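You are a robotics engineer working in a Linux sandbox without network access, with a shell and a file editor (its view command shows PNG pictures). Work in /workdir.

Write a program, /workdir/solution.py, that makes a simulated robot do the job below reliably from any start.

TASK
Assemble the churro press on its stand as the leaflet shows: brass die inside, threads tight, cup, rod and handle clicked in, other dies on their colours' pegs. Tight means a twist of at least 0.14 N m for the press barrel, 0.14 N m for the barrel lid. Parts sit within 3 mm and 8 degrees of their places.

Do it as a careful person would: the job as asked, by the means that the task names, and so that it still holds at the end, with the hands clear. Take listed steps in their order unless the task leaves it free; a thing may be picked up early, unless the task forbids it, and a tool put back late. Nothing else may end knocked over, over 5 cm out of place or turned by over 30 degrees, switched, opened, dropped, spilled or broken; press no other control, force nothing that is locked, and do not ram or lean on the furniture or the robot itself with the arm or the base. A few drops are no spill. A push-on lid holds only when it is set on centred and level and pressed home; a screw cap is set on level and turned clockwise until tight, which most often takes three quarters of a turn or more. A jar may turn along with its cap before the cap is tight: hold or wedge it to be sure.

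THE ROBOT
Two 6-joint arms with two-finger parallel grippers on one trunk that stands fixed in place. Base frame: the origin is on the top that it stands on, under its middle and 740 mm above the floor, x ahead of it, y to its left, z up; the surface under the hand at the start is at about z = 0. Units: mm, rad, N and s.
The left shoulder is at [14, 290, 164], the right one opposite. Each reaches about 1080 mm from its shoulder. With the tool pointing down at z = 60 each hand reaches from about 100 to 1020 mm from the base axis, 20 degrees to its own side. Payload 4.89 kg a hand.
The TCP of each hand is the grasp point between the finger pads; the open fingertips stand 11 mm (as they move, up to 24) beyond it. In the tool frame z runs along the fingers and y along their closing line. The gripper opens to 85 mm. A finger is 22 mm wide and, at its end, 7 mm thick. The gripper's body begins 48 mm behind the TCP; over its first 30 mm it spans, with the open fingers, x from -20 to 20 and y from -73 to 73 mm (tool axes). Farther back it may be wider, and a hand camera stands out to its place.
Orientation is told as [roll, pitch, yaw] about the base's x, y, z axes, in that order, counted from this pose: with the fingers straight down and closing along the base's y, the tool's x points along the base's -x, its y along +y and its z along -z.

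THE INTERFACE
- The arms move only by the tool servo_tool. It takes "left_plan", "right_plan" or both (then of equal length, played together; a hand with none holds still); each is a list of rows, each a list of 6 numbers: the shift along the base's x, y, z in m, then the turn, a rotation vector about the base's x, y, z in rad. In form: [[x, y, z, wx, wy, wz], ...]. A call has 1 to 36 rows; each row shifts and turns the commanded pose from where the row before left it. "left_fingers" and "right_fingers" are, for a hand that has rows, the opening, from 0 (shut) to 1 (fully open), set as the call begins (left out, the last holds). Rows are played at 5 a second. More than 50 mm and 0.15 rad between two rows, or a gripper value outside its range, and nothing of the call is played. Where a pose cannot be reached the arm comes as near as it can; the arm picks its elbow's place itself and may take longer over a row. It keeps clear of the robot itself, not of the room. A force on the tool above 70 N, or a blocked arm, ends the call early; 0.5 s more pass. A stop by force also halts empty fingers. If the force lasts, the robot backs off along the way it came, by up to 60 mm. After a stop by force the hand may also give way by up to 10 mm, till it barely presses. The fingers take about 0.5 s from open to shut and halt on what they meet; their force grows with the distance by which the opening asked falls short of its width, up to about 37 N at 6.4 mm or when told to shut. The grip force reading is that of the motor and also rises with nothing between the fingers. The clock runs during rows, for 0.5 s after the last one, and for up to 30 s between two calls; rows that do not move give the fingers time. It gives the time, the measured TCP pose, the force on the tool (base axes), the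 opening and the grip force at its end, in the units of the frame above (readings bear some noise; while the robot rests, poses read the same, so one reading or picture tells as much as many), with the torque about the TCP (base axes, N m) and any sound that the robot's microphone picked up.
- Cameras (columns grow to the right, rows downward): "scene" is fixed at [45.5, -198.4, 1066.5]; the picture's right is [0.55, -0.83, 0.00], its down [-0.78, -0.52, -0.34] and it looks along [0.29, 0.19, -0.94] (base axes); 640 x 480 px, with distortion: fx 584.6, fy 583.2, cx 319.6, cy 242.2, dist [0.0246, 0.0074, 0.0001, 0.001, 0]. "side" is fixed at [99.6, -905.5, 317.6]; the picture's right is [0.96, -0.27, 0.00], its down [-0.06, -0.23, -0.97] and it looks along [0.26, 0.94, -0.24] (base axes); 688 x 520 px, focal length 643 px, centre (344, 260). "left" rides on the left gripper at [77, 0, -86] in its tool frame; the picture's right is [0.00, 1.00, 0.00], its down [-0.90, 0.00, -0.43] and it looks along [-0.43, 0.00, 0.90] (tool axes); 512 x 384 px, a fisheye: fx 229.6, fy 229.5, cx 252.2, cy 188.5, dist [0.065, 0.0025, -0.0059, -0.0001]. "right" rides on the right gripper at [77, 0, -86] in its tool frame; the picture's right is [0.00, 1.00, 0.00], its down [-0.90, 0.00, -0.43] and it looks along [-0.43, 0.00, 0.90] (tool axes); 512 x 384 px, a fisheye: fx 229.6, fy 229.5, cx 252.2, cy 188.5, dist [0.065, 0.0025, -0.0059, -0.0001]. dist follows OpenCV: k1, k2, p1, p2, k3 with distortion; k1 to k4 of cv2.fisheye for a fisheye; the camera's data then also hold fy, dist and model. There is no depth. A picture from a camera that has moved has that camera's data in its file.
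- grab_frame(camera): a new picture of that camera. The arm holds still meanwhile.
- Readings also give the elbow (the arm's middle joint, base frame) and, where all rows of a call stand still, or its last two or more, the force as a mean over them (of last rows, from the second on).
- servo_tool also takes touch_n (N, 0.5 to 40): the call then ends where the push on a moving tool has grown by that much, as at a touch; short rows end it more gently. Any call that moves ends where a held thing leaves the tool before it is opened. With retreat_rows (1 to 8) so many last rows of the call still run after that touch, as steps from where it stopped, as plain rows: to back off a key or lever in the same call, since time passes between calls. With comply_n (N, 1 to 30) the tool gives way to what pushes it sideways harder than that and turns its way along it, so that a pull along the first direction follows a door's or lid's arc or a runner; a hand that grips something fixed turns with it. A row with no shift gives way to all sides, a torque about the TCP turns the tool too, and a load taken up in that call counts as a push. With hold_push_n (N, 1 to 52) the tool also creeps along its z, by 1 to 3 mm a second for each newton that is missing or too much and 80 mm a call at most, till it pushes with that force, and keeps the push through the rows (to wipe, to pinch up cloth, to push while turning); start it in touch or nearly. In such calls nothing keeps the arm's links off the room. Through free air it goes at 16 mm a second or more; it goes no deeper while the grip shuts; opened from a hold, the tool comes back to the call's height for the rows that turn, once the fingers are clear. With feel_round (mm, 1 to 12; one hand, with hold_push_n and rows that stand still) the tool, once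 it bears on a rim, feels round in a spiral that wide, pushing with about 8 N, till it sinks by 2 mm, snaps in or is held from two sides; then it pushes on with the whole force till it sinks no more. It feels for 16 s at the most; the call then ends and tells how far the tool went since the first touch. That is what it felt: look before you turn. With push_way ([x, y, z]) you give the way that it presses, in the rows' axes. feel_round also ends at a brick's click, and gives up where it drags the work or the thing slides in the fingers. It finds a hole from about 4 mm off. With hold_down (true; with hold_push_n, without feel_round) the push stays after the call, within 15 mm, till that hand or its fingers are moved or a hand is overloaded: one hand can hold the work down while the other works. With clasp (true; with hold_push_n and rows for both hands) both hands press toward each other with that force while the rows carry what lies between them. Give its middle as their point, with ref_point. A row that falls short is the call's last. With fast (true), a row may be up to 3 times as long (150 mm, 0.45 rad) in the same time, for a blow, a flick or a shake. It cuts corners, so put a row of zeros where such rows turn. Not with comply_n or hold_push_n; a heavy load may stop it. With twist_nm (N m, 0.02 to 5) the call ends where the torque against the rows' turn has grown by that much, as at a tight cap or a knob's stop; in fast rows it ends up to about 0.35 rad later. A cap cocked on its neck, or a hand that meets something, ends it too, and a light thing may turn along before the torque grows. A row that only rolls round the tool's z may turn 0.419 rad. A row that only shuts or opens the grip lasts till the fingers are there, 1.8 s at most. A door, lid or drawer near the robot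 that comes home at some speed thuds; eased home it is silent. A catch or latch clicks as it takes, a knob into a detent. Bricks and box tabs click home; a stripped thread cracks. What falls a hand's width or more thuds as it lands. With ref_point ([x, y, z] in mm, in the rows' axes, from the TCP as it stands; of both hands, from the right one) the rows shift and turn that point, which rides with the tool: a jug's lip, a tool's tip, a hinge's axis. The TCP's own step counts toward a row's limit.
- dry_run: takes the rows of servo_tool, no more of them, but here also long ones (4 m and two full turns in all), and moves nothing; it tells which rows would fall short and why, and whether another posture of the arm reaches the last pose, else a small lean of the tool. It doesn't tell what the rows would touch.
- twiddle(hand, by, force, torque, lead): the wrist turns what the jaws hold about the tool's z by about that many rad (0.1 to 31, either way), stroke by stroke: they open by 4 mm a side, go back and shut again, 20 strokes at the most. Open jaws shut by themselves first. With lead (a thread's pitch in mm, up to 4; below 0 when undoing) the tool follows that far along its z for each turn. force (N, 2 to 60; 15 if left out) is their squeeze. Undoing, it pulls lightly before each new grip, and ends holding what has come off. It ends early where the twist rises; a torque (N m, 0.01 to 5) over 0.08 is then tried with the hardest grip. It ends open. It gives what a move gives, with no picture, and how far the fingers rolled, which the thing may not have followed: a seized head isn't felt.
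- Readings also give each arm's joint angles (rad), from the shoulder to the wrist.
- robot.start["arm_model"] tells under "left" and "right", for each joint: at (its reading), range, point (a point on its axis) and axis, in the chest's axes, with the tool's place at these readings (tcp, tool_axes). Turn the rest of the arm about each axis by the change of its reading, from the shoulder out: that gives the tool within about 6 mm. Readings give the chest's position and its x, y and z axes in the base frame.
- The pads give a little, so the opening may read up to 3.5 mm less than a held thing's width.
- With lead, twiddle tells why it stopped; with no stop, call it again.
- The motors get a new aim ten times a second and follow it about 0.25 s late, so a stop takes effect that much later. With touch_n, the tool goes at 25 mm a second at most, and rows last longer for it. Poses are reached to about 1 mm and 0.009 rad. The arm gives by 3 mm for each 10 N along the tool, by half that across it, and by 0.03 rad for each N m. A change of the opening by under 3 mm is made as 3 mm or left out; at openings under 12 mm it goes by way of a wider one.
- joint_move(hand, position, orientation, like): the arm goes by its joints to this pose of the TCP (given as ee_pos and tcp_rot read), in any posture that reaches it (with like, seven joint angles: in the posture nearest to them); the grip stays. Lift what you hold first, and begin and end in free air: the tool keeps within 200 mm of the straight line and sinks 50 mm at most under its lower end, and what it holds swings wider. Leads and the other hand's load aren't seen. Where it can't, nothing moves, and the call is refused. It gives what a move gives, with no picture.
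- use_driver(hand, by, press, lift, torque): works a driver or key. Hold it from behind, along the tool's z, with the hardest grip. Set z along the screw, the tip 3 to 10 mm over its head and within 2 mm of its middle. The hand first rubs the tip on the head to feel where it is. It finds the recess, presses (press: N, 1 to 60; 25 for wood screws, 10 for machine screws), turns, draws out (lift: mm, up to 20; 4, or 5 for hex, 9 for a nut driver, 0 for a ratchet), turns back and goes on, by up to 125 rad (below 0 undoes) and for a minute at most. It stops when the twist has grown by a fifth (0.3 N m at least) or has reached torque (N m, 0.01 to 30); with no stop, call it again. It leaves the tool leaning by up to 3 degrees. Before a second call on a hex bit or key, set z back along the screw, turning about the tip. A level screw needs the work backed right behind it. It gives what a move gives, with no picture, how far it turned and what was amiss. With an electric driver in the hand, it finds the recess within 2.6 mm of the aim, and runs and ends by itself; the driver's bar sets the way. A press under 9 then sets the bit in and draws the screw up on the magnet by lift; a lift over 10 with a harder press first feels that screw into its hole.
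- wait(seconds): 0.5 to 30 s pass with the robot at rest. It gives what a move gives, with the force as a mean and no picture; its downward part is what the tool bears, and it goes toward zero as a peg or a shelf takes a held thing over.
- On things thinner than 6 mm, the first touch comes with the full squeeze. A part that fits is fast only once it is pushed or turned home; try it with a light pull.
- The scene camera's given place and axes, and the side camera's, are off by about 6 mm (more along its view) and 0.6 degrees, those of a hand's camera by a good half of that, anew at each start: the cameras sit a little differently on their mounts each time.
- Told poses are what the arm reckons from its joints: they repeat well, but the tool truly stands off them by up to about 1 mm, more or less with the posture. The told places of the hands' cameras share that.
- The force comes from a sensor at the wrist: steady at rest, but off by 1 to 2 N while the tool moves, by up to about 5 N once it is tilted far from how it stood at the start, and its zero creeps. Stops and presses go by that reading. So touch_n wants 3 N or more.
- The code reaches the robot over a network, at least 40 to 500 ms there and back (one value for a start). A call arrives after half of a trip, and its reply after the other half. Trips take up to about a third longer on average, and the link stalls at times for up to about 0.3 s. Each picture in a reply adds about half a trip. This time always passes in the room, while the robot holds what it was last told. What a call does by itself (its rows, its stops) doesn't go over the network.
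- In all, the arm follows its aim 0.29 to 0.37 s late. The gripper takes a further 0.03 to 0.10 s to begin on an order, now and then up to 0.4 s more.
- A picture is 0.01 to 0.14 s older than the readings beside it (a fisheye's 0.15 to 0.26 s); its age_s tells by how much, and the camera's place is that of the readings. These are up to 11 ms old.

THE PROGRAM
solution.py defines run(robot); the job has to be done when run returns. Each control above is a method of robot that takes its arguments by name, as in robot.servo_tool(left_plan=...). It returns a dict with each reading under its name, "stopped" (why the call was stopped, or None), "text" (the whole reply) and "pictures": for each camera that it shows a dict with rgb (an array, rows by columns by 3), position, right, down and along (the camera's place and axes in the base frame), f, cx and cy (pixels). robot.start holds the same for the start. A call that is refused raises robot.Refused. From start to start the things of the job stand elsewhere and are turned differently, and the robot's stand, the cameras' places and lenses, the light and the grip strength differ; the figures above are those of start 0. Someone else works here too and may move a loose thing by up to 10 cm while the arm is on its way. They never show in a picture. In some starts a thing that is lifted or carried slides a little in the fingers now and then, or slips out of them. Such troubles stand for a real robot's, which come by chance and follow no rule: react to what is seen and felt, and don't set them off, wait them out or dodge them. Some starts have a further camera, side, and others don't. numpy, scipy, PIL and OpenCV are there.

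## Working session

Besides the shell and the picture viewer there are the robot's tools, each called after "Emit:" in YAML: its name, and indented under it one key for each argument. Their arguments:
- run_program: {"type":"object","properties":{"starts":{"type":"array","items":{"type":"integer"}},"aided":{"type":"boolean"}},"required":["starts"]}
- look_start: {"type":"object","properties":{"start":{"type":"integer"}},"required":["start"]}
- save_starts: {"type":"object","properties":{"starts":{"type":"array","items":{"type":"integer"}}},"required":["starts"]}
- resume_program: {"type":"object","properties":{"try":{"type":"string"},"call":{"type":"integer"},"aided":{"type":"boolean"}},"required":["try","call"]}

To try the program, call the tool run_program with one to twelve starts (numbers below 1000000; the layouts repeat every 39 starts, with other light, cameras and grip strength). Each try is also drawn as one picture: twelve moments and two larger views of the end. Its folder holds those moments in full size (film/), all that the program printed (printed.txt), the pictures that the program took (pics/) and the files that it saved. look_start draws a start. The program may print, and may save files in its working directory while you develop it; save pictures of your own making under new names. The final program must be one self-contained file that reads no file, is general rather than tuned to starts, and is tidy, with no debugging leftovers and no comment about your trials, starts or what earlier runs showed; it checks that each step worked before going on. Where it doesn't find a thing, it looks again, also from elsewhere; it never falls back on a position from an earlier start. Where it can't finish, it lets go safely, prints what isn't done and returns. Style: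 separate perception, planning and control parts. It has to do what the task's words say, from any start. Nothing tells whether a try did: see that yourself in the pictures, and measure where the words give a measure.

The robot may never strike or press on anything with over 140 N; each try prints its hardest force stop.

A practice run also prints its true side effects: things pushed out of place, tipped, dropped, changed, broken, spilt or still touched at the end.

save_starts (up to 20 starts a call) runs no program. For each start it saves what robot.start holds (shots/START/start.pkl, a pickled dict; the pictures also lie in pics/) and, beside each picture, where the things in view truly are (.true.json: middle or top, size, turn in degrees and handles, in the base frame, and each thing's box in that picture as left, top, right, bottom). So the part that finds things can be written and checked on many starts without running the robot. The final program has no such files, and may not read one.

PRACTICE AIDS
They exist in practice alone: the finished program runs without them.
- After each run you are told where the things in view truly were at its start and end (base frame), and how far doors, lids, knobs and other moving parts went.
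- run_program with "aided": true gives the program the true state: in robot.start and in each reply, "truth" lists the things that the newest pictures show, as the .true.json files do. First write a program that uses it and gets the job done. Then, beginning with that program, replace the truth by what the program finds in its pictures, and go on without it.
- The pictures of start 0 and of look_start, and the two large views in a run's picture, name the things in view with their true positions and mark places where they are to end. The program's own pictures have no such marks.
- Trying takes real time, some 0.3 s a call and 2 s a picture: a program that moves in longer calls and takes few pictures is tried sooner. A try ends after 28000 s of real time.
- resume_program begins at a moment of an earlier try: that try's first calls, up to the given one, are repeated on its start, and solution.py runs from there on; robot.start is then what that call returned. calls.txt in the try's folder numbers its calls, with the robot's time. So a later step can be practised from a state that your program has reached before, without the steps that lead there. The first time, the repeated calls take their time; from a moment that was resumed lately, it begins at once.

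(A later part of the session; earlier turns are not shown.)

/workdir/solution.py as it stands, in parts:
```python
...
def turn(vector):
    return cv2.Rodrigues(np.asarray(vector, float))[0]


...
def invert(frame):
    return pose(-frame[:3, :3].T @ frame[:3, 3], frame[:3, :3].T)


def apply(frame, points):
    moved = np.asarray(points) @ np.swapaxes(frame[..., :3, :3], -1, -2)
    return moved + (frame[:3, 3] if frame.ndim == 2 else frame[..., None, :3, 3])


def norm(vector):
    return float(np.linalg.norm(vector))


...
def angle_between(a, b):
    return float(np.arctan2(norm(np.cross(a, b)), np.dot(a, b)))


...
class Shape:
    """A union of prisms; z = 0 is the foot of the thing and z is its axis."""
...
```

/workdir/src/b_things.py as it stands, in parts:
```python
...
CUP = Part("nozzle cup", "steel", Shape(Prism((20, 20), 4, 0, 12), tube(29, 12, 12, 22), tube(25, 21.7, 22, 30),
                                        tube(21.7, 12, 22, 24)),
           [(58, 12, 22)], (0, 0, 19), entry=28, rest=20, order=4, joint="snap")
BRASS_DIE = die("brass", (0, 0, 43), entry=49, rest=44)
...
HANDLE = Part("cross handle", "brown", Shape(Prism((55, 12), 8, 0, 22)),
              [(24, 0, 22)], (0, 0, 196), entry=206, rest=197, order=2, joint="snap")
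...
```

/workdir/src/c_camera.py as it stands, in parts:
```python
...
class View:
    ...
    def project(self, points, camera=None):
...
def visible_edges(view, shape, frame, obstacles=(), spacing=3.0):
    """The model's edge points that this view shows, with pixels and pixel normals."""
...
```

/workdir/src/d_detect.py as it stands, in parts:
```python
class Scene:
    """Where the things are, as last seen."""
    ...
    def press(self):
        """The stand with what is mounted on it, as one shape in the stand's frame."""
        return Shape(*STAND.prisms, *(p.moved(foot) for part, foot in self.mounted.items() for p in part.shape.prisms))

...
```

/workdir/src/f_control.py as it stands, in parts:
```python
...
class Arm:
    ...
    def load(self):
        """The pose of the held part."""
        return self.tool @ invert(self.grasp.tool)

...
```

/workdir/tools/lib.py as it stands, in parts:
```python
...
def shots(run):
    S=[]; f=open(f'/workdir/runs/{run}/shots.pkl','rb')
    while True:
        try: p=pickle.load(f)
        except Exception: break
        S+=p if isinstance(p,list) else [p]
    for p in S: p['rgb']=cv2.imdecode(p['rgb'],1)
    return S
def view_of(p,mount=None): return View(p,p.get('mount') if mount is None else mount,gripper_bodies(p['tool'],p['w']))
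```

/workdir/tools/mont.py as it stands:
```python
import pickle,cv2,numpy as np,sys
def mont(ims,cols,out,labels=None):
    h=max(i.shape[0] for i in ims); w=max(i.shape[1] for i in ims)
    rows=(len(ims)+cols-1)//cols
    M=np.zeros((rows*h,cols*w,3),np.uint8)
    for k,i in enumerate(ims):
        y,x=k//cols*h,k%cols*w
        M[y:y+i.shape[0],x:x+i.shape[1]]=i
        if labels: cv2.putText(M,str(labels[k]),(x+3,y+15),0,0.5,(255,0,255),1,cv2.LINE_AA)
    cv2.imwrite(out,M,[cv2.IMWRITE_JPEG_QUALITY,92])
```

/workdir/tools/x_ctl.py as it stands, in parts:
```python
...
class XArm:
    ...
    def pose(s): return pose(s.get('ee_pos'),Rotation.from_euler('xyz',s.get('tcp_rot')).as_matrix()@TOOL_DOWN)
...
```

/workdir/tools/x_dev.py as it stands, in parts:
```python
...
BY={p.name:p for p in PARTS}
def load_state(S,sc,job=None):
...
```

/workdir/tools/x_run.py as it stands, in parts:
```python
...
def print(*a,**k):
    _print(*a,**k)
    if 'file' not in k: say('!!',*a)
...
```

```bash
cd /workdir; head -1 runs/018_start0/trace.txt | cut -c150-; tail -n 18 runs/018_start0/trace.txt | cut -c1-170; grep -n "force" runs/018_start0/rows.txt | grep -v "changed by" | cut -c1-300; sed -n '/^9[3-9] /p;/^10[0-9] /p;/^12[0-6] /p;/^24[0-9] /p;/^25[0-2] /p;/^60[4-9] /p;/^61[0-3] /p' runs/018_start0/rows.txt | cut -c1-330
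```

```text
0 | rod 0.37 1.4/-0.5/t0 | lid 0.81 1.1/-0.5/t0 | ring 0.65 1.3/-3.7/t1 | handle 0.57 617.1/-12.7/t14 | black 0.62 0.8/0.0/t0 | blue 0.71 0.6/0.0/t0 | green 0.71 1.0/-0.7/t0 | red 0.65 0.4/0.0/t0 [25s]
 684   1386 hover True lean 1 true off [-1.4 -0.6 29. ] tilt 1 
 686   1388 touch True left F[ -5.2   2.7 -16.6] tw -0.26 w 40.9 foot 47.2 
 687   1395 feel_for_hole left F[ -6.3   2.3 -19. ] tw -0.27 w 40.9 foot 46.2 
 688   1402 feel_for_hole left F[ -6.3   2.3 -18.3] tw -0.27 w 40.9 foot 19.5 
 694   1411    heard pop
 696   1412 is_seated True true off [-1.4 -0.6  1. ] tilt 0 
 696   1412 ===== red die cpu 473
 705   1427 locate red die 0.76 at [109. 231.   0.] d[ 0.  -0.4  0. ] tilt 0.0/0 
 705   1427 plan_fetch seat True n 18 left w 40.5 lean 20/20 tcp [ 1.9 -7.  26.8] 
 709   1432 confirm True left d[-0.   0.3  0. ] tilt 0.0/0 
 717   1444 grip left F[0.2 0.5 0.7] tw 0.01 w 39.9 off [-0.6 -0.1  0.1] 
 723   1454 find_held slid [-1.3  1.1  0.5] rot 0.1 rating 0.64 plan d[1.1 0.9 0.3] tilt 0.2/0 fit d[-0.1  2.2  0.3] tilt 0.2/0 
 723   1454 check_press d[-1.  3.] yaw 1.1 sup 0.51 
 726   1458 hover True lean 20 true off [ 0.   3.1 28. ] tilt 0 
 728   1461 touch True left F[0.  0.1 0.1] tw 0.02 w 39.9 foot 35.8 
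 729   1469 feel_for_hole left F[0.4 1.  1.3] tw 0.01 w 39.9 foot 18.7 
 733   1474 is_seated True true off [0.  1.1 1. ] tilt 0 
 736   1479 !! Not done: cross handle
58:106 177.1 l 3  [225.9, 86.7, 50.7] [-0.01, 0.005, -0.792] F [0.9, 3.1, -4.0] T [-0.46, -0.18, -0.02] w 56.7 stopped in row 3 (left hand): the force on the tool passed its limit at 92 N (the readings  
59:107 177.7 l 3  [227.5, 85.8, 50.1] [-0.004, -0.007, -0.786] F [-1.7, 1.5, -0.1] T [-0.12, -0.16, 0.03] w 56.7 stopped in row 1 (left hand): the force on the tool passed its limit at 70 N (the readings  
93 138.4 l 2  [227.2, 84.9, 66.5] [0.003, 0.012, -1.22] F [0.6, 1.1, -1.0] T [-0.11, 0.1, 0.04] w 57.0   
94 139.8 l 9 {'touch_n': 4.0} [227.4, 84.7, 62.0] [0.003, 0.012, -1.22] F [-0.1, 0.2, 0.7] T [-0.02, -0.01, 0.02] w 57.0 stopped in row 4 (left hand): the force on the tool changed by as much as was asked; the c  
95 142.1 l 8 {'hold_push_n': 4, 'push_way': [0, 0, -1], 'twist_nm': 0.15} [227.6, 85.8, 61.8] [0.004, 0.011, -1.366] F [-0.1, 1.5, 3.2] T [-0.11, 0.07, 0.04] w 57.0   
96 145.9 l 16 {'hold_push_n': 4, 'push_way': [0, 0, -1], 'twist_nm': 0.15} [227.1, 85.4, 61.7] [0.005, 0.005, -1.073] F [-1.4, 1.5, 5.7] T [0.07, -0.07, 0.02] w 57.0   
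97 151.1 l 3 {'hold_push_n': 8.0, 'feel_round': 4, 'push_way': [0, 0, -1]} [226.0, 87.6, 61.0] [-0.007, 0.016, -1.08] F [0.1, 0.3, 0.8] T [-0.05, -0.02, 0.02] w 56.7 stopped in row 3 (left hand): it sank and bears again, or is held from two sides; the comm  0.0001, 1.0, 0.0], [0.0, 0.0, 1.0]] stopped in row 3 (left hand): it san
98 157.7 l 31 {'hold_push_n': 4, 'push_way': [0, 0, -1], 'twist_nm': 0.15} [226.0, 86.6, 60.4] [-0.007, 0.007, -0.649] F [-0.5, -0.4, 0.6] T [0.02, 0.04, 0.03] w 56.7 stopped in row 25 (left hand): the torque grew by the amount asked; the commanded pose is   
99 161.1 l 36 {'hold_push_n': 4, 'push_way': [0, 0, -1], 'twist_nm': 0.15} [227.8, 86.7, 59.8] [-0.009, 0.002, -0.859] F [0.6, 0.2, 1.3] T [-0.12, -0.02, 0.01] w 56.7 stopped in row 12 (left hand): the torque grew by the amount asked; the commanded pose is   
100 169.4 l 3 {'hold_push_n': 8.0, 'feel_round': 4, 'push_way': [0, 0, -1]} [228.4, 85.3, 50.4] [0.0, -0.009, -0.789] F [0.4, 0.3, 1.3] T [-0.03, 0.07, 0.01] w 56.7 stopped in row 3 (left hand): it sank and bears again, or is held from two sides; the comm  , [0.0, 1.0, 0.0], [0.0, 0.0, 1.0]] stopped in row 3 (left hand): it sank
101 170.7 l 3  [228.3, 85.3, 50.3] [0.0, -0.011, -0.789] F [-0.1, 0.5, 2.9] T [-0.01, 0.05, 0.01] w 56.7   
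102 172.0 l 3  [228.3, 85.3, 50.2] [0.0, -0.012, -0.789] F [-0.5, 1.3, 5.6] T [-0.05, 0.07, 0.02] w 56.7   
103 173.3 l 3  [228.4, 85.2, 50.1] [0.0, -0.012, -0.789] F [-1.9, 2.6, 11.4] T [-0.03, 0.05, 0.02] w 56.7   
104 174.6 l 3  [228.4, 85.2, 50.1] [0.0, -0.012, -0.789] F [-2.6, 3.4, 14.8] T [-0.03, 0.1, 0.04] w 56.7   
105 175.8 l 3  [228.4, 85.2, 50.0] [0.0, -0.012, -0.787] F [-3.3, 3.7, 17.5] T [0.02, 0.08, 0.04] w 56.7   
106 177.1 l 3  [225.9, 86.7, 50.7] [-0.01, 0.005, -0.792] F [0.9, 3.1, -4.0] T [-0.46, -0.18, -0.02] w 56.7 stopped in row 3 (left hand): the force on the tool passed its limit at 92 N (the readings  
107 177.7 l 3  [227.5, 85.8, 50.1] [-0.004, -0.007, -0.786] F [-1.7, 1.5, -0.1] T [-0.12, -0.16, 0.03] w 56.7 stopped in row 1 (left hand): the force on the tool passed its limit at 70 N (the readings  
108 179.5 l 3  [227.3, 86.1, 50.6] [-0.002, -0.003, -0.784] F [-0.2, 0.5, -1.4] T [-0.04, 0.0, 0.0] w 56.7   
109 180.9 l 3 {'left_fingers': 0.788235294117647} [227.3, 86.1, 50.6] [-0.002, -0.005, -0.784] F [-0.1, 0.5, -0.5] T [-0.04, 0.01, 0.0] w 67.2   
120 192.9 l 3  [227.7, 85.9, 68.1] [0.0, -0.003, -0.784] F [-0.7, 1.2, 6.1] T [-0.01, 0.03, -0.01] w 16.1   
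121 194.2 l 3  [227.7, 86.0, 68.1] [0.0, -0.005, -0.784] F [0.2, 0.4, 8.3] T [-0.05, 0.08, -0.02] w 16.1   
122 195.5 l 3  [227.7, 86.1, 68.0] [-0.002, -0.005, -0.784] F [-0.2, 0.4, 11.3] T [-0.04, 0.12, -0.01] w 16.1   
123 196.8 l 3  [227.8, 85.9, 67.9] [-0.002, -0.005, -0.784] F [-1.4, 0.9, 16.5] T [-0.01, 0.11, -0.01] w 16.1   
124 198.1 l 3  [227.9, 85.7, 67.9] [-0.002, -0.005, -0.784] F [-2.1, 1.4, 19.5] T [0.03, 0.14, -0.01] w 16.1   
125 199.3 l 3  [227.9, 85.6, 67.8] [-0.002, -0.005, -0.784] F [-2.7, 2.3, 22.0] T [0.03, 0.18, -0.01] w 16.1   
126 200.6 l 3  [227.5, 86.1, 66.9] [-0.002, -0.003, -0.784] F [-3.6, 3.0, 25.7] T [0.11, 0.18, 0.02] w 16.4  snap 
240 396.0 l 36 {'hold_push_n': 4, 'push_way': [0, 0, -1], 'twist_nm': 0.2} [226.2, 86.1, 144.0] [-0.003, -0.002, 0.258] F [-0.5, 0.2, -0.3] T [0.01, -0.07, -0.18] w 49.7 stopped in row 14 (left hand): the torque grew by the amount asked; the commanded pose is   
241 397.3 l 3  [226.3, 86.1, 144.0] [-0.003, -0.002, 0.257] F [-0.7, 0.0, -0.2] T [0.01, -0.05, 0.08] w 49.7   
242 398.6 l 3  [226.3, 86.1, 144.0] [-0.003, -0.002, 0.243] F [-0.5, 0.3, -0.1] T [-0.05, -0.03, 0.18] w 49.7   
243 399.9 l 3  [226.3, 86.2, 144.0] [-0.003, -0.002, 0.232] F [-0.6, 0.8, 0.1] T [-0.12, -0.03, 0.27] w 49.7   
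244 401.1 l 3  [226.3, 86.2, 144.0] [-0.003, -0.002, 0.222] F [0.0, 0.4, -0.2] T [-0.06, 0.07, 0.27] w 49.7   
245 402.4 l 3  [226.3, 86.2, 144.0] [-0.004, -0.002, 0.213] F [0.3, 0.1, -0.8] T [-0.04, 0.07, 0.28] w 49.7   
246 403.7 l 3  [226.3, 86.2, 144.0] [-0.004, 0.0, 0.202] F [-1.1, 0.2, 0.2] T [-0.06, -0.08, 0.26] w 49.7   
247 405.0 l 3  [226.3, 86.2, 144.0] [-0.004, 0.0, 0.188] F [-0.1, 0.7, 0.0] T [-0.1, 0.03, 0.26] w 49.7   
248 406.3 l 3  [226.3, 86.2, 144.0] [-0.004, 0.0, 0.176] F [0.2, 1.2, 0.6] T [-0.17, 0.09, 0.25] w 49.7   
249 407.5 l 3  [226.3, 86.2, 144.0] [-0.004, 0.0, 0.166] F [-0.8, 0.4, 0.5] T [-0.07, -0.05, 0.25] w 49.7   
250 408.8 l 3  [226.3, 86.2, 144.0] [-0.003, 0.0, 0.154] F [-0.3, 0.5, 0.7] T [-0.09, 0.0, 0.26] w 49.7   
251 410.1 l 3  [226.3, 86.2, 144.0] [-0.003, 0.0, 0.154] F [-0.7, 0.4, 0.8] T [-0.11, 0.0, 0.58] w 49.7   
252 411.6 l 3 {'left_fingers': 0.6988235294117647} [226.3, 86.2, 143.9] [-0.004, 0.0, 0.13] F [-0.1, 0.5, 0.0] T [-0.06, 0.03, 0.03] w 59.8   
605 1257.2 l 2  [164.0, 133.8, 71.6] [-0.005, -0.017, -0.454] F [-0.1, 2.2, 3.9] T [-0.4, -0.14, 0.01] w 40.9   
606 1258.3 l 2  [164.7, 134.5, 71.6] [-0.002, -0.019, -0.459] F [-2.2, -0.1, 7.4] T [-0.29, -0.37, -0.1] w 40.9   
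607 1259.4 l 2  [164.5, 134.2, 71.7] [0.0, -0.017, -0.446] F [-5.5, 2.0, 13.8] T [-0.68, -0.9, -0.2] w 40.9   
608 1260.5 l 2  [164.5, 134.2, 71.7] [0.0, -0.017, -0.446] F [-5.8, 1.9, 14.1] T [-0.68, -0.95, -0.21] w 40.9   
609 1261.6 l 14 {'touch_n': 4.0} [164.7, 133.8, 71.2] [-0.002, -0.026, -0.445] F [0.2, 0.9, 0.8] T [-0.16, 0.04, 0.0] w 40.9 stopped in row 3 (left hand): the force on the tool changed by as much as was asked; the c  
610 1272.3 l 3 {'hold_push_n': 8.0, 'feel_round': 4, 'push_way': [0, 0, -1]} [162.3, 136.9, 63.2] [-0.004, -0.021, -0.459] F [0.2, 0.8, 0.0] T [-0.1, 0.06, 0.0] w 40.9 stopped in row 3 (left hand): it sank and bears again, or is held from two sides; the comm  tops so far: 2, the hardest at 92 N stopped in row 3 (left hand): it s
611 1279.1 l 3 {'hold_push_n': 8.0, 'feel_round': 4, 'push_way': [0, 0, -1]} [162.6, 133.1, 44.0] [0.0, -0.057, -0.459] F [0.8, 1.3, 0.5] T [-0.2, 0.13, -0.01] w 40.9 stopped in row 3 (left hand): it sank and bears again, or is held from two sides; the comm  tops so far: 2, the hardest at 92 N stopped in row 3 (left hand): it sa
612 1280.4 l 3  [163.4, 132.7, 43.8] [-0.002, -0.056, -0.457] F [-4.6, 4.6, 13.4] T [-0.33, 0.23, 0.07] w 40.9   
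613 1281.7 l 3  [163.5, 132.8, 43.8] [-0.002, -0.056, -0.459] F [-4.8, 1.2, 12.3] T [-0.04, 0.22, -0.04] w 40.9   
```

```bash
cd /workdir; sed -n '/^68[1-8] /p' runs/018_start0/rows.txt | cut -c1-170; grep -v "grip \|confirm True\|is_seated True\|twist_about F" runs/018_start1/trace.txt | cut -c1-190 | head -90
```

```text
682 1383.7 l 2  [303.1, 106.5, 71.6] [-0.01, -0.018, -2.794] F [3.8, -0.8, 5.4] T [-0.06, 0.75, 0.07] w 40.9   
683 1384.8 l 2  [303.2, 106.2, 71.5] [-0.005, -0.019, -2.794] F [4.7, -3.8, 12.0] T [0.07, 1.1, 0.23] w 40.9   
684 1385.9 l 2  [303.4, 106.0, 71.6] [-0.004, -0.016, -2.798] F [6.0, -1.5, 18.0] T [-0.25, 1.41, 0.27] w 40.9   
685 1387.0 l 2  [303.4, 106.0, 71.6] [-0.004, -0.016, -2.798] F [6.3, -1.8, 17.7] T [-0.2, 1.45, 0.27] w 40.9   
686 1388.1 l 14 {'touch_n': 4.0} [303.1, 106.3, 71.5] [-0.005, -0.021, -2.796] F [1.1, 0.9, 1.1] T [-0.18, 0.24, 0.01] w 40.9 stopped in row 3 (left hand): the force on t
687 1394.7 l 3 {'hold_push_n': 8.0, 'feel_round': 4, 'push_way': [0, 0, -1]} [305.3, 106.5, 70.5] [-0.002, -0.03, -2.821] F [0.0, 0.5, -1.3] T [-0.09, 0.03, 0.0] w 40.9 s
688 1402.3 l 3 {'hold_push_n': 8.0, 'feel_round': 4, 'push_way': [0, 0, -1]} [304.0, 105.1, 43.8] [-0.002, -0.032, -2.81] F [0.0, 0.5, -0.6] T [-0.15, 0.01, 0.0] w 40.9 s
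  58     85 survey d[1.2 0.8] yaw 0.4 boards 2 fix 3 | cup 0.61 0.9/0.0/t0 | brass 0.62 0.7/0.0/t0 | barrel 0.56 0.2/-0.9/t0 | piston 0.53 0.2/0.0/t0 | rod 0.30 0.9/-0.5/t0 | lid 0.76 0.7/1.
  58     85 ===== nozzle cup cpu 26
  70    116 locate nozzle cup 0.57 at [471. 339.   8.] d[1.1 0.1 0. ] tilt 0.0/0 yaw -5.5 
  70    116 plan_fetch seat True n 158 left w 58 lean 0/0 tcp [ 0.  0. 32.] 
  91    150 find_held slid [-0.1  1.   0.1] rot -0.2 rating 0.51 plan d[-0.1  0.   0. ] tilt 0.1/0 yaw -5.3 fit d[ 1.  -0.1 -0.1] tilt 0.2/0 yaw -5.3 
  91    150 check_press d[1.4 0.3] yaw 0.5 sup 0.74 
  94    154 hover True lean 0 true off [ 2.  1. 16.] tilt 0 
  96    157 touch True left F[0.4 0.5 1.8] tw 0.01 w 56.8 foot 30.1 
  97    160 twist_about True -0.15 roll -0.91 z 61.4 left F[-0.4  0.   1.3] tw 0.00 w 56.8 foot 28.9 
  98    162 twist_about True 0.30 roll -0.81 z 57.1 left F[ 1.  -0.9 -0.5] tw 0.00 w 56.8 foot 24.6 
  99    168 feel_for_hole left F[ 1.2 -0.3  0.6] tw 0.00 w 56.8 foot 20.1 
 107    180    heard snap
 107    180 push_home True left F[ 0.   4.9 22.9] tw 0.01 w 56.8 foot 17.4 
 113    188 ===== brass die cpu 30
 120    201 locate brass die 0.68 at [463. 250.   8.] d[ 0.6 -0.4  0. ] tilt 0.0/0 
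 120    201 plan_fetch seat True n 39 left w 40.5 lean 0/0 tcp [ 0.   0.  29.6] 
 135    224 !! brass die: the fingers did not close on it
 142    234 missed ['brass die'] 
 148    244 locate brass die 0.64 at [465. 329.   8.] d[0.5 0.  0. ] tilt 0.0/0 
 148    244 plan_fetch seat True n 18 left w 40.5 lean 0/0 tcp [ 0.   0.  29.6] 
 166    273 find_held slid [-0.7 -0.3 -0.1] rot -1.0 rating 0.54 plan d[ 0.3 -0.3 -0.4] tilt 0.2/0 fit d[ 0.7  0.2 -0.3] tilt 1.1/0 
 166    273 check_press d[0.6 0.8] yaw 0.5 sup 0.75 
 168    276 hover True lean 0 true off [ 1.  1. 13.] tilt 0 
 170    279 touch True left F[ 0.2 -0.4  1.2] tw 0.02 w 40.5 foot 43.0 
 174    284 ===== press barrel cpu 34
 182    298 locate press barrel 0.63 at [ 363. -379.   37.] d[-0.   0.3 -0.3] tilt 92.8/93 
 182    298 plan_fetch seat True n 71 right w 50.4 lean 43/50 tcp [-6.9  0.  66.6] [4s]
 201    334 find_held slid [ 0.6  1.  -0.4] rot 0.7 rating 0.43 plan d[-0.1  0.7 -0. ] tilt 0.5/1 fit d[-1.1  0.  -0.2] tilt 1.1/1 
 201    334 check_press d[-1.1 -0.1] yaw 0.5 sup 0.56 
 204    339 hover True lean 50 true off [-1.  0. 25.] tilt 0 
 206    343 touch True right F[-0.6 -1.1  3.2] tw 0.00 w 50.4 foot 45.5 
 217    358 check_press d[-0.9 -0.4] yaw 0.5 sup 0.74 
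 225    378    heard pop
 228    383    heard snap
 241    426 twist_about True -5.40 roll 0.80 z 143.2 right F[0.  1.2 0.5] tw -0.22 w 50.4 
 255    446 tighten True roll 0.63 right F[-0.3 -0.2  0. ] tw 0.35 w 50.4 
 258    451 screw true off [0. 0. 0.] tilt 0 
 258    451 ===== piston cpu 40
 268    467 locate piston 0.58 at [ 397. -411.    8.] d[-0.7  0.1  0. ] tilt 0.0/0 
 268    467 plan_fetch seat True n 118 right w 19 lean 0/0 tcp [ 0.   0.  40.9] 
 285    496 find_held slid [-0.3  0.3  0.1] rot -1.8 rating 0.27 plan d[-0.1  0.5  0.3] tilt 0.2/0 fit d[0.3 0.4 0.2] tilt 2.0/0 
 285    496 check_press d[-0.5 -0.1] yaw 0.5 sup 0.74 
 288    500 hover True lean 0 true off [  0.   0. 100.] tilt 0 
 290    504 touch False right F[-0.2 -0.2  0.4] tw 0.00 w 18.8 foot 134.3 
 295    510 is_seated False true off [0. 0. 0.] tilt 0 
 295    510 ===== piston rod cpu 42
 302    523 locate piston rod 0.37 at [ 463. -397.    8.] d[ 0.6  1.  -0.5] tilt 0.0/0 
 302    523 plan_fetch seat True n 590 right w 12 lean 0/0 tcp [  0.    0.  125.5] 
 321    554 find_held slid [-0.6  1.   0.7] rot -0.4 rating 0.21 plan d[-0.4 -0.9 -0.1] tilt 0.3/0 fit d[-1.2 -0.1 -0.8] tilt 0.7/0 
 321    554 check_press d[-0.5  0.1] yaw 0.3 sup 0.64 
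 324    558 hover True lean 0 true off [ 0.   1.  84.5] tilt 0 
 326    568 touch True right F[ 0.3 -0.1  1.3] tw 0.01 w 12.0 foot 72.3 
 331    575    heard snap
 331    575 push_home True right F[-1.4 -1.6 15.5] tw 0.00 w 12.0 foot 71.0 
 337    583 is_seated False true off [-1.   0.   0.5] tilt 0 
 337    583 ===== barrel lid cpu 46
 344    594 locate barrel lid 0.78 at [ 391. -195.    8.] d[-0.5  0.8  0.7] tilt 14.8/14 
 344    594 plan_fetch seat True n 392 right w 59 lean 6/10 tcp [-1.1 -1.9 21.1] [3s]
 363    625 find_held slid [-0.2  0.7 -0.4] rot 1.2 rating 0.56 plan d[-0.3 -0.1  0.1] tilt 0.2/1 fit d[ 0.3 -0.5  0.5] tilt 1.2/1 
 363    625 check_press d[-0.5 -0.6] yaw 0.6 sup 0.74 
 366    630 hover True lean 10 true off [ 0.   0.  74.5] tilt 2 
 368    638 touch True right F[-0.2 -0.1  1.8] tw 0.00 w 58.7 foot 145.2 
 377    655 check_press d[-0.5 -0.4] yaw 0.4 sup 0.73 
 402    723 twist_about True -5.40 roll 1.08 z 161.0 right F[-0.5  0.   0.4] tw -0.22 w 58.3 
 421    750 tighten True roll 0.85 right F[-0.1 -0.3  0.4] tw 0.43 w 58.0 
 424    755 screw true off [0.  0.  0.5] tilt 0 
 424    755 ===== buffer ring cpu 52
 431    769 locate buffer ring 0.53 at [ 513. -406.    6.] d[-0.8  0.3 -0.8] tilt 30.7/32 
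 431    769 plan_fetch seat True n 139 right w 25.6 lean 21/10 tcp [-2.6  0.  27.8] 
 448    802 find_held slid [0.1 0.9 0.6] rot -0.6 rating 0.48 plan d[ 0.2 -0.2 -0.5] tilt 0.3/2 fit d[-0.4  0.4 -1.1] tilt 0.3/2 
 448    802 check_press d[-0.8 -0.1] yaw 0.4 sup 0.64 
 451    806 hover True lean 10 true off [-1.  1. 57.] tilt 2 
 453    813 touch True right F[0.3 0.4 0.9] tw 0.01 w 25.3 foot 156.1 
 457    818 ===== cross handle cpu 56
 464    830 locate cross handle 0.61 at [ 291. -293.    8.] d[-0.1 -0.7  0. ] tilt 0.0/0 yaw 0.4 
 464    830 plan_fetch seat True n 42 right w 24 lean 10/10 tcp [ 3.1 -0.  28.4] 
 483    861 find_held slid [-0.1  0.5  3.6] rot -1.2 rating 0.68 plan d[0.1 0.4 0.2] tilt 0.3/0 yaw 0.4 fit d[ 0.5  1.1 -3.3] tilt 1.5/0 yaw 0.4 
 483    861 check_press d[-0.7  0.3] yaw 0.4 sup 0.73 
 486    865 hover True lean 9 true off [-2. -1. 21.] tilt 1 
 488    869 touch True right F[0.1 0.  1. ] tw 0.01 w 23.9 foot 202.7 
 489    874 feel_for_hole right F[0.2 0.2 1.8] tw 0.00 w 23.9 foot 193.5 
 496    884    heard snap
 496    884 push_home True right F[-2.7 -0.4 19.8] tw 0.01 w 23.9 foot 192.1 
 503    893 ===== black die cpu 59
 512    909 locate black die 0.54 at [287. 408.   8.] d[ 0.6 -0.   0. ] tilt 0.0/0 
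 512    909 plan_fetch seat True n 60 left w 40.5 lean 10/10 tcp [ 2.7 -0.7 26.8] 
 526    931 travel no route left [289. 407.  65.] -> [404. -19.  78.] 
 526    931 travel no route left [289. 407.  65.] -> [404. -19.  78.] 
 526    931 travel no route left [289. 407.  65.] -> [404. -20.  78.] 
 526    931 travel no route left [289. 407.  65.] -> [404. -18.  78.] 
```

```bash
cd /workdir; grep -v "grip \|confirm True\|is_seated True\|twist_about F" runs/018_start4/trace.txt | cut -c1-175 | awk '/cross handle cpu/{f=1} !f && !/locate|find_held|plan_fetch|check_press/ || f' | head -80; grep "locate nozzle" runs/018_start4/trace.txt
```

```text
  58     82 survey d[-0.7 -1.1] yaw -0.4 boards 2 fix 3 | cup 0.65 1.1/0.0/t0 | brass 0.55 2.5/0.9/t-15 | barrel 0.59 0.6/-0.3/t0 | piston 0.57 1.5/2.6/t-1 | rod 0.30 1.1/-0.5
  58     82 ===== nozzle cup cpu 26
  91    142 hover True lean 0 true off [ 0. -2. 16.] tilt 0 
  93    145 touch True left F[-0.1  1.7  0.2] tw 0.03 w 57.3 foot 29.3 
  94    146 twist_about True -0.15 roll -0.91 z 61.4 left F[-0.6  0.5  1.5] tw 0.00 w 57.3 foot 29.8 
  95    149 twist_about True 0.30 roll -0.79 z 55.7 left F[ 0.3 -0.1  0.2] tw 0.00 w 57.3 foot 24.1 
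  96    155 feel_for_hole left F[ 0.7 -0.1  1.5] tw -0.01 w 57.3 foot 20.3 
 102    163    heard snap
 102    163 push_home True left F[-3.1  3.4 20. ] tw 0.03 w 57.3 foot 18.7 
 109    171 ===== brass die cpu 31
 137    210 hover True lean 1 true off [ 0.  0. 13.] tilt 10 
 139    213 touch True left F[-0.1  0.1  2. ] tw 0.01 w 40.0 foot 46.1 
 143    217 ===== press barrel cpu 33
 172    267 hover True lean 60 true off [-1.  0. 25.] tilt 1 
 174    271 touch True right F[0.3 0.1 1.5] tw -0.01 w 49.6 foot 45.7 
 194    301    heard pop
 198    313    heard snap
 211    354 twist_about True -5.40 roll 1.00 z 145.0 left F[0.2 0.  0.8] tw -0.22 w 50.6 
 222    369 tighten True roll 0.87 left F[-0.1 -0.1 -0.1] tw 0.47 w 50.6 
 225    374 screw true off [0. 0. 0.] tilt 0 
 225    374 ===== piston cpu 40
 257    422 hover True lean 0 true off [ 1.  1. 99.] tilt 1 
 259    425 touch True right F[ 0.1 -0.7 -1.1] tw 0.00 w 18.9 foot 145.2 
 260    444    heard pop
 260    444 feel_for_hole right F[-0.5 -1.   7.8] tw 0.01 w 18.9 foot 124.8 
 265    450 is_seated False true off [1. 0. 1.] tilt 0 
 265    450 ===== piston rod cpu 43
 292    494 hover True lean 0 true off [ 0.   1.  85.5] tilt 0 
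 294    503 touch True right F[0.2 0.  1.5] tw -0.01 w 12.2 foot 73.1 
 299    510    heard snap
 299    510 push_home True right F[-0.6  0.  15. ] tw 0.00 w 12.2 foot 71.7 
 305    517 is_seated False true off [0.  1.  1.5] tilt 0 
 305    517 ===== barrel lid cpu 47
 334    562 hover True lean 10 true off [ 1.  -1.  71.5] tilt 7 
 336    569 touch True right F[-1.3 -0.1  1.4] tw 0.03 w 59.2 foot 150.5 
 337    586 feel_for_hole right F[-1.1  0.6  8. ] tw 0.00 w 58.9 foot 147.8 
 338    603 feel_for_hole right F[-1.2  0.4  5.7] tw 0.02 w 58.9 foot 146.2 
 375    688 twist_about True -5.40 roll 1.03 z 161.7 left F[0.2 0.4 0.4] tw -0.24 w 58.9 
 390    708 tighten True roll 0.85 left F[ 0.3  0.2 -0.1] tw 0.44 w 58.9 
 393    712 screw true off [0.  0.  1.5] tilt 0 
 393    712 ===== buffer ring cpu 52
 412    741 touch True right F[-0.1  0.3 -0.3] tw 0.00 w 41.9 
 422    758 hover True lean 0 true off [-1.  0. 58.] tilt 0 
 424    765 touch True right F[-0.3  0.1  0.1] tw 0.01 w 25.6 foot 157.5 
 428    769 ===== cross handle cpu 55
 435    783 locate cross handle 0.70 at [ 275. -418.    8.] d[0.1 0.9 0. ] tilt 0.0/0 yaw 0.2 
 435    783 plan_fetch seat True n 46 left w 24 lean 0/0 tcp [ 0.   0.  26.1] [3s]
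 452    814 travel no route left [ 274. -420.   64.] -> [334.  19. 247.] 
 452    814 travel no route left [ 274. -420.   64.] -> [333.  19. 247.] 
 452    814 hover False lean 0 true off [ -60. -437. -157.] tilt 0 
 452    814 hover False lean 0 true off [ -60. -437. -157.] tilt 0 
 457    822 find_held slid [-1.5 -0.2  5. ] rot -2.9 rating 0.48 plan d[ 0.4 -1.   0. ] tilt 0.3/0 yaw 0.0 fit d[ 0.6 -2.5 -5. ] tilt 2.8/0 yaw 0.0 
 460    824 find_held slid [ 0.2 -0.1 -0.2] rot -0.1 rating 0.55 plan d[ 0.4 -2.5 -5.1] tilt 0.4/3 yaw 0.0 fit d[ 0.3 -2.3 -5. ] tilt 0.3/3 yaw 0.0 
 462    827 hover True lean 3 true off [  44. -196. -172.] tilt 3 
 464    831 touch False left F[0.1 0.6 2.8] tw 0.00 w 24.0 foot -2.6 
 469    838 put_down done 
 469    838 !! cross handle: it has to be gripped in another way
 478    854 locate cross handle 0.41 at [ 380. -176.    0.] d[-0.3  0.7  0. ] tilt 0.0/0 yaw 0.2 
 478    854 plan_fetch seat True n 24 right w 24 lean 0/0 tcp [ 0.   0.  26.1] 
 497    882 find_held slid [-0.2  1.4  2.3] rot -0.6 rating 0.70 plan d[-0.   1.2 -0.1] tilt 0.3/0 yaw -0.2 fit d[-0.3  2.5 -2.4] tilt 0.3/0 yaw -0.2 
 497    882 check_press d[-1.3  0.2] yaw -0.3 sup 0.85 
 500    886 hover True lean 1 true off [-1. -2. 19.] tilt 1 
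 502    889 touch True right F[0.  0.1 0.2] tw 0.00 w 24.0 foot 205.1 
 503    906 feel_for_hole right F[ 0.1 -0.3  6.6] tw -0.02 w 24.0 foot 204.9 
 504    923 feel_for_hole right F[-0.2 -0.2  6.7] tw -0.01 w 24.0 foot 204.8 
 505    940 feel_for_hole right F[ 0.9 -0.5  6.8] tw -0.02 w 24.0 foot 204.9 
 506    941 !! cross handle: it does not go onto its seat
 509    942 find_held slid [-0.2  0.3  0.2] rot -0.4 rating 0.70 plan d[ 0.2  2.1 -2.4] tilt 0.4/1 yaw -0.1 fit d[ 0.3  2.5 -2.6] tilt 0.1/1 yaw -0.1 
 509    942 check_press d[-1.3  0.2] yaw -0.4 sup 0.91 
 512    946 hover True lean 1 true off [-1. -1. 19.] tilt 1 
 514    949 touch True right F[-0.3 -0.2  1.3] tw -0.01 w 24.0 foot 204.8 
 515    966 feel_for_hole right F[-0.1 -1.1  6.9] tw 0.00 w 24.0 foot 204.8 
 516    983 feel_for_hole right F[ 0.1 -0.5  9.1] tw 0.00 w 24.0 foot 204.8 
 517   1000 feel_for_hole right F[ 0.  -1.1  7.6] tw -0.01 w 24.0 foot 204.9 
 518   1001 !! cross handle: it does not go onto its seat
 521   1003 find_held slid [-0.6  0.3  0.2] rot -0.4 rating 0.70 plan d[-0.2  2.1 -2.7] tilt 0.5/1 yaw 0.5 fit d[ 0.2  2.5 -2.9] tilt 0.2/1 yaw 0.5 
 521   1003 check_press d[-1.1  0.3] yaw -0.4 sup 0.89 
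 524   1007 hover True lean 1 true off [ 0. -2. 19.] tilt 1 
 526   1010 touch True right F[ 0.1 -0.5  0.4] tw 0.00 w 24.0 foot 205.0 
 527   1027 feel_for_hole right F[ 0.5 -0.6  7.4] tw 0.00 w 24.0 foot 204.7 
  70    111 locate nozzle cup 0.65 at [428. 298.   8.] d[-0.5 -0.7  0. ] tilt 0.0/0 yaw 0.5 
```

```bash
cd /workdir; cat >> tools/lib.py <<'E'
def scene_of(p,run):
    f=sorted(glob.glob(f'/workdir/runs/{run}/state_*.pkl'))[0]
    sc=load_state(pickle.load(open(f,'rb')),Scene())
    sc.stand=p['stand']; sc.loose={BY[k]:v for k,v in p['loose'].items()}; sc.mounted={BY[k]:v for k,v in p['mounted'].items()}; sc.tumbled=set()
    return sc
def crop(v,pt,mm,size=300):
    c=v.project(np.array([pt]))[0]; r=mm*v.focal[0]/norm(v.eye-pt)
    M=np.array([[size/2/r,0,size/2-c[0]*size/2/r],[0,size/2/r,size/2-c[1]*size/2/r]])
    return cv2.warpAffine(v.rgb[...,::-1].astype(np.uint8),M,(size,size),flags=cv2.INTER_CUBIC),M
def dots(im,M,px,col=(255,0,255)):
    for q in px@M[:,:2].T+M[:,2]: cv2.circle(im,(int(q[0]*16),int(q[1]*16)),12,col,-1,cv2.LINE_AA,4)
    return im
E
cat > /tmp/t.py <<'E'
exec(open('/workdir/tools/lib.py').read())
ims=[]
for run in ['018_start0','018_start1','018_start4']:
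    S=shots(run)
    P=[p for p in S if p['part']==CUP.name and p['tag']=='close_views'][2:4]
    for p in P:
        v=view_of(p); F=p['loose'][CUP.name]; t=p['truth'][CUP.name]; G=pose(F[:3,3],turn(Z*np.radians(t['yaw'])))
        im,M=crop(v,F[:3,3]+10*Z,40); ims.append(im.copy())
        ims.append(dots(im,M,visible_edges(v,Shape(CUP.shape.prisms[0]),G,[(Shape(*CUP.shape.prisms[1:]),G)])[1]))
        print(np.degrees(angle_between(v.eye-F[:3,3],Z)),norm(v.eye-F[:3,3]))
    p=[p for p in S if p['part']==HANDLE.name and p['tag']=='hover']
    for p in p[:2]:
        v=view_of(p); F=p['tool']@invert(p['grasp']); im,M=crop(v,F[:3,3]+11*Z,70)
        ims.append(dots(im,M,visible_edges(v,HANDLE.shape,F)[1]))
    if not p:
        p=[p for p in S if p['part']==BRASS_DIE.name and p['tag']=='confirm'][0]
        v=view_of(p); F=p['loose'][BRASS_DIE.name]; im,M=crop(v,F[:3,3],80); ims.append(dots(im,M,visible_edges(v,BRASS_DIE.shape,F)[1]))
        p=[p for p in S if p['part']=='red die' and p['tag']=='hover'][0]; sc=scene_of(p,run)
        v=view_of(p); F=sc.stand; im,M=crop(v,apply(F,(-50,30,18)),150); ims.append(dots(im,M,visible_edges(v,sc.press(),F)[1]))
mont(ims,6,'view/a.jpg')
E
python3 /tmp/t.py; grep -B3 -A1 "hover True lean 1 true off \[ 0.  0. 13\|hover True lean 10 true off \[ 1.  -1.  71" runs/018_start4/trace.txt | cut -c1-200;  grep "plan_fetch" runs/018_start4/trace.txt | head -8
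```

```text
59.41058079201936 173.3251213710717
56.03851594801579 207.18351802436464
58.35695241220122 166.92052071656585
58.54949058803748 166.69339132763216
57.890238965723775 172.12350246460903
54.93787893869723 206.09435060120788
 128    199 grip left F[-0.3  0.5  0.2] tw 0.00 w 40.0 off [-0.1 -0.2 -0.6] 
 134    206 find_held slid [ 0.4  0.9 -0.9] rot -3.1 rating 0.49 plan d[ 0.  -1.2 -0.2] tilt 0.3/10 fit d[-1.  -1.2  0.7] tilt 3.4/10 
 134    206 check_press d[-1.2 -1.2] yaw -0.4 sup 0.75 
 137    210 hover True lean 1 true off [ 0.  0. 13.] tilt 10 
 139    213 touch True left F[-0.1  0.1  2. ] tw 0.01 w 40.0 foot 46.1 
--
 325    548 grip right F[0.2 0.6 0. ] tw 0.02 w 59.2 off [ 1.  -0.   0.1] 
 331    558 find_held slid [-1.3  1.6  0.6] rot -1.0 rating 0.40 plan d[-2.   1.3  3.3] tilt 0.2/7 fit d[-0.1  0.4  2.9] tilt 1.0/7 
 331    558 check_press d[-0.6  0.6] yaw -0.4 sup 0.67 
 334    562 hover True lean 10 true off [ 1.  -1.  71.5] tilt 7 
 336    569 touch True right F[-1.3 -0.1  1.4] tw 0.03 w 59.2 foot 150.5 
  70    111 plan_fetch seat True n 124 left w 58 lean 0/0 tcp [ 0.  0. 32.] 
 116    182 plan_fetch seat True n 45 left w 40.5 lean 12/0 tcp [ 0.   0.  29.6] 
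 151    230 plan_fetch seat True n 22 right w 50.4 lean 38/60 tcp [-7.8  0.  65.3] [4s]
 236    389 plan_fetch seat True n 180 right w 19 lean 23/0 tcp [ 0.   0.  40.9] 
 272    462 plan_fetch seat True n 580 right w 12 lean 0/0 tcp [  0.    0.  125.5] 
 312    528 plan_fetch seat True n 522 right w 59 lean 5/10 tcp [ 1.1  1.9 21.1] 
 403    728 plan_fetch seat True n 299 right w 25.6 lean 0/0 tcp [ 0.  0. 28.] 
 435    783 plan_fetch seat True n 46 left w 24 lean 0/0 tcp [ 0.   0.  26.1] [3s]
```

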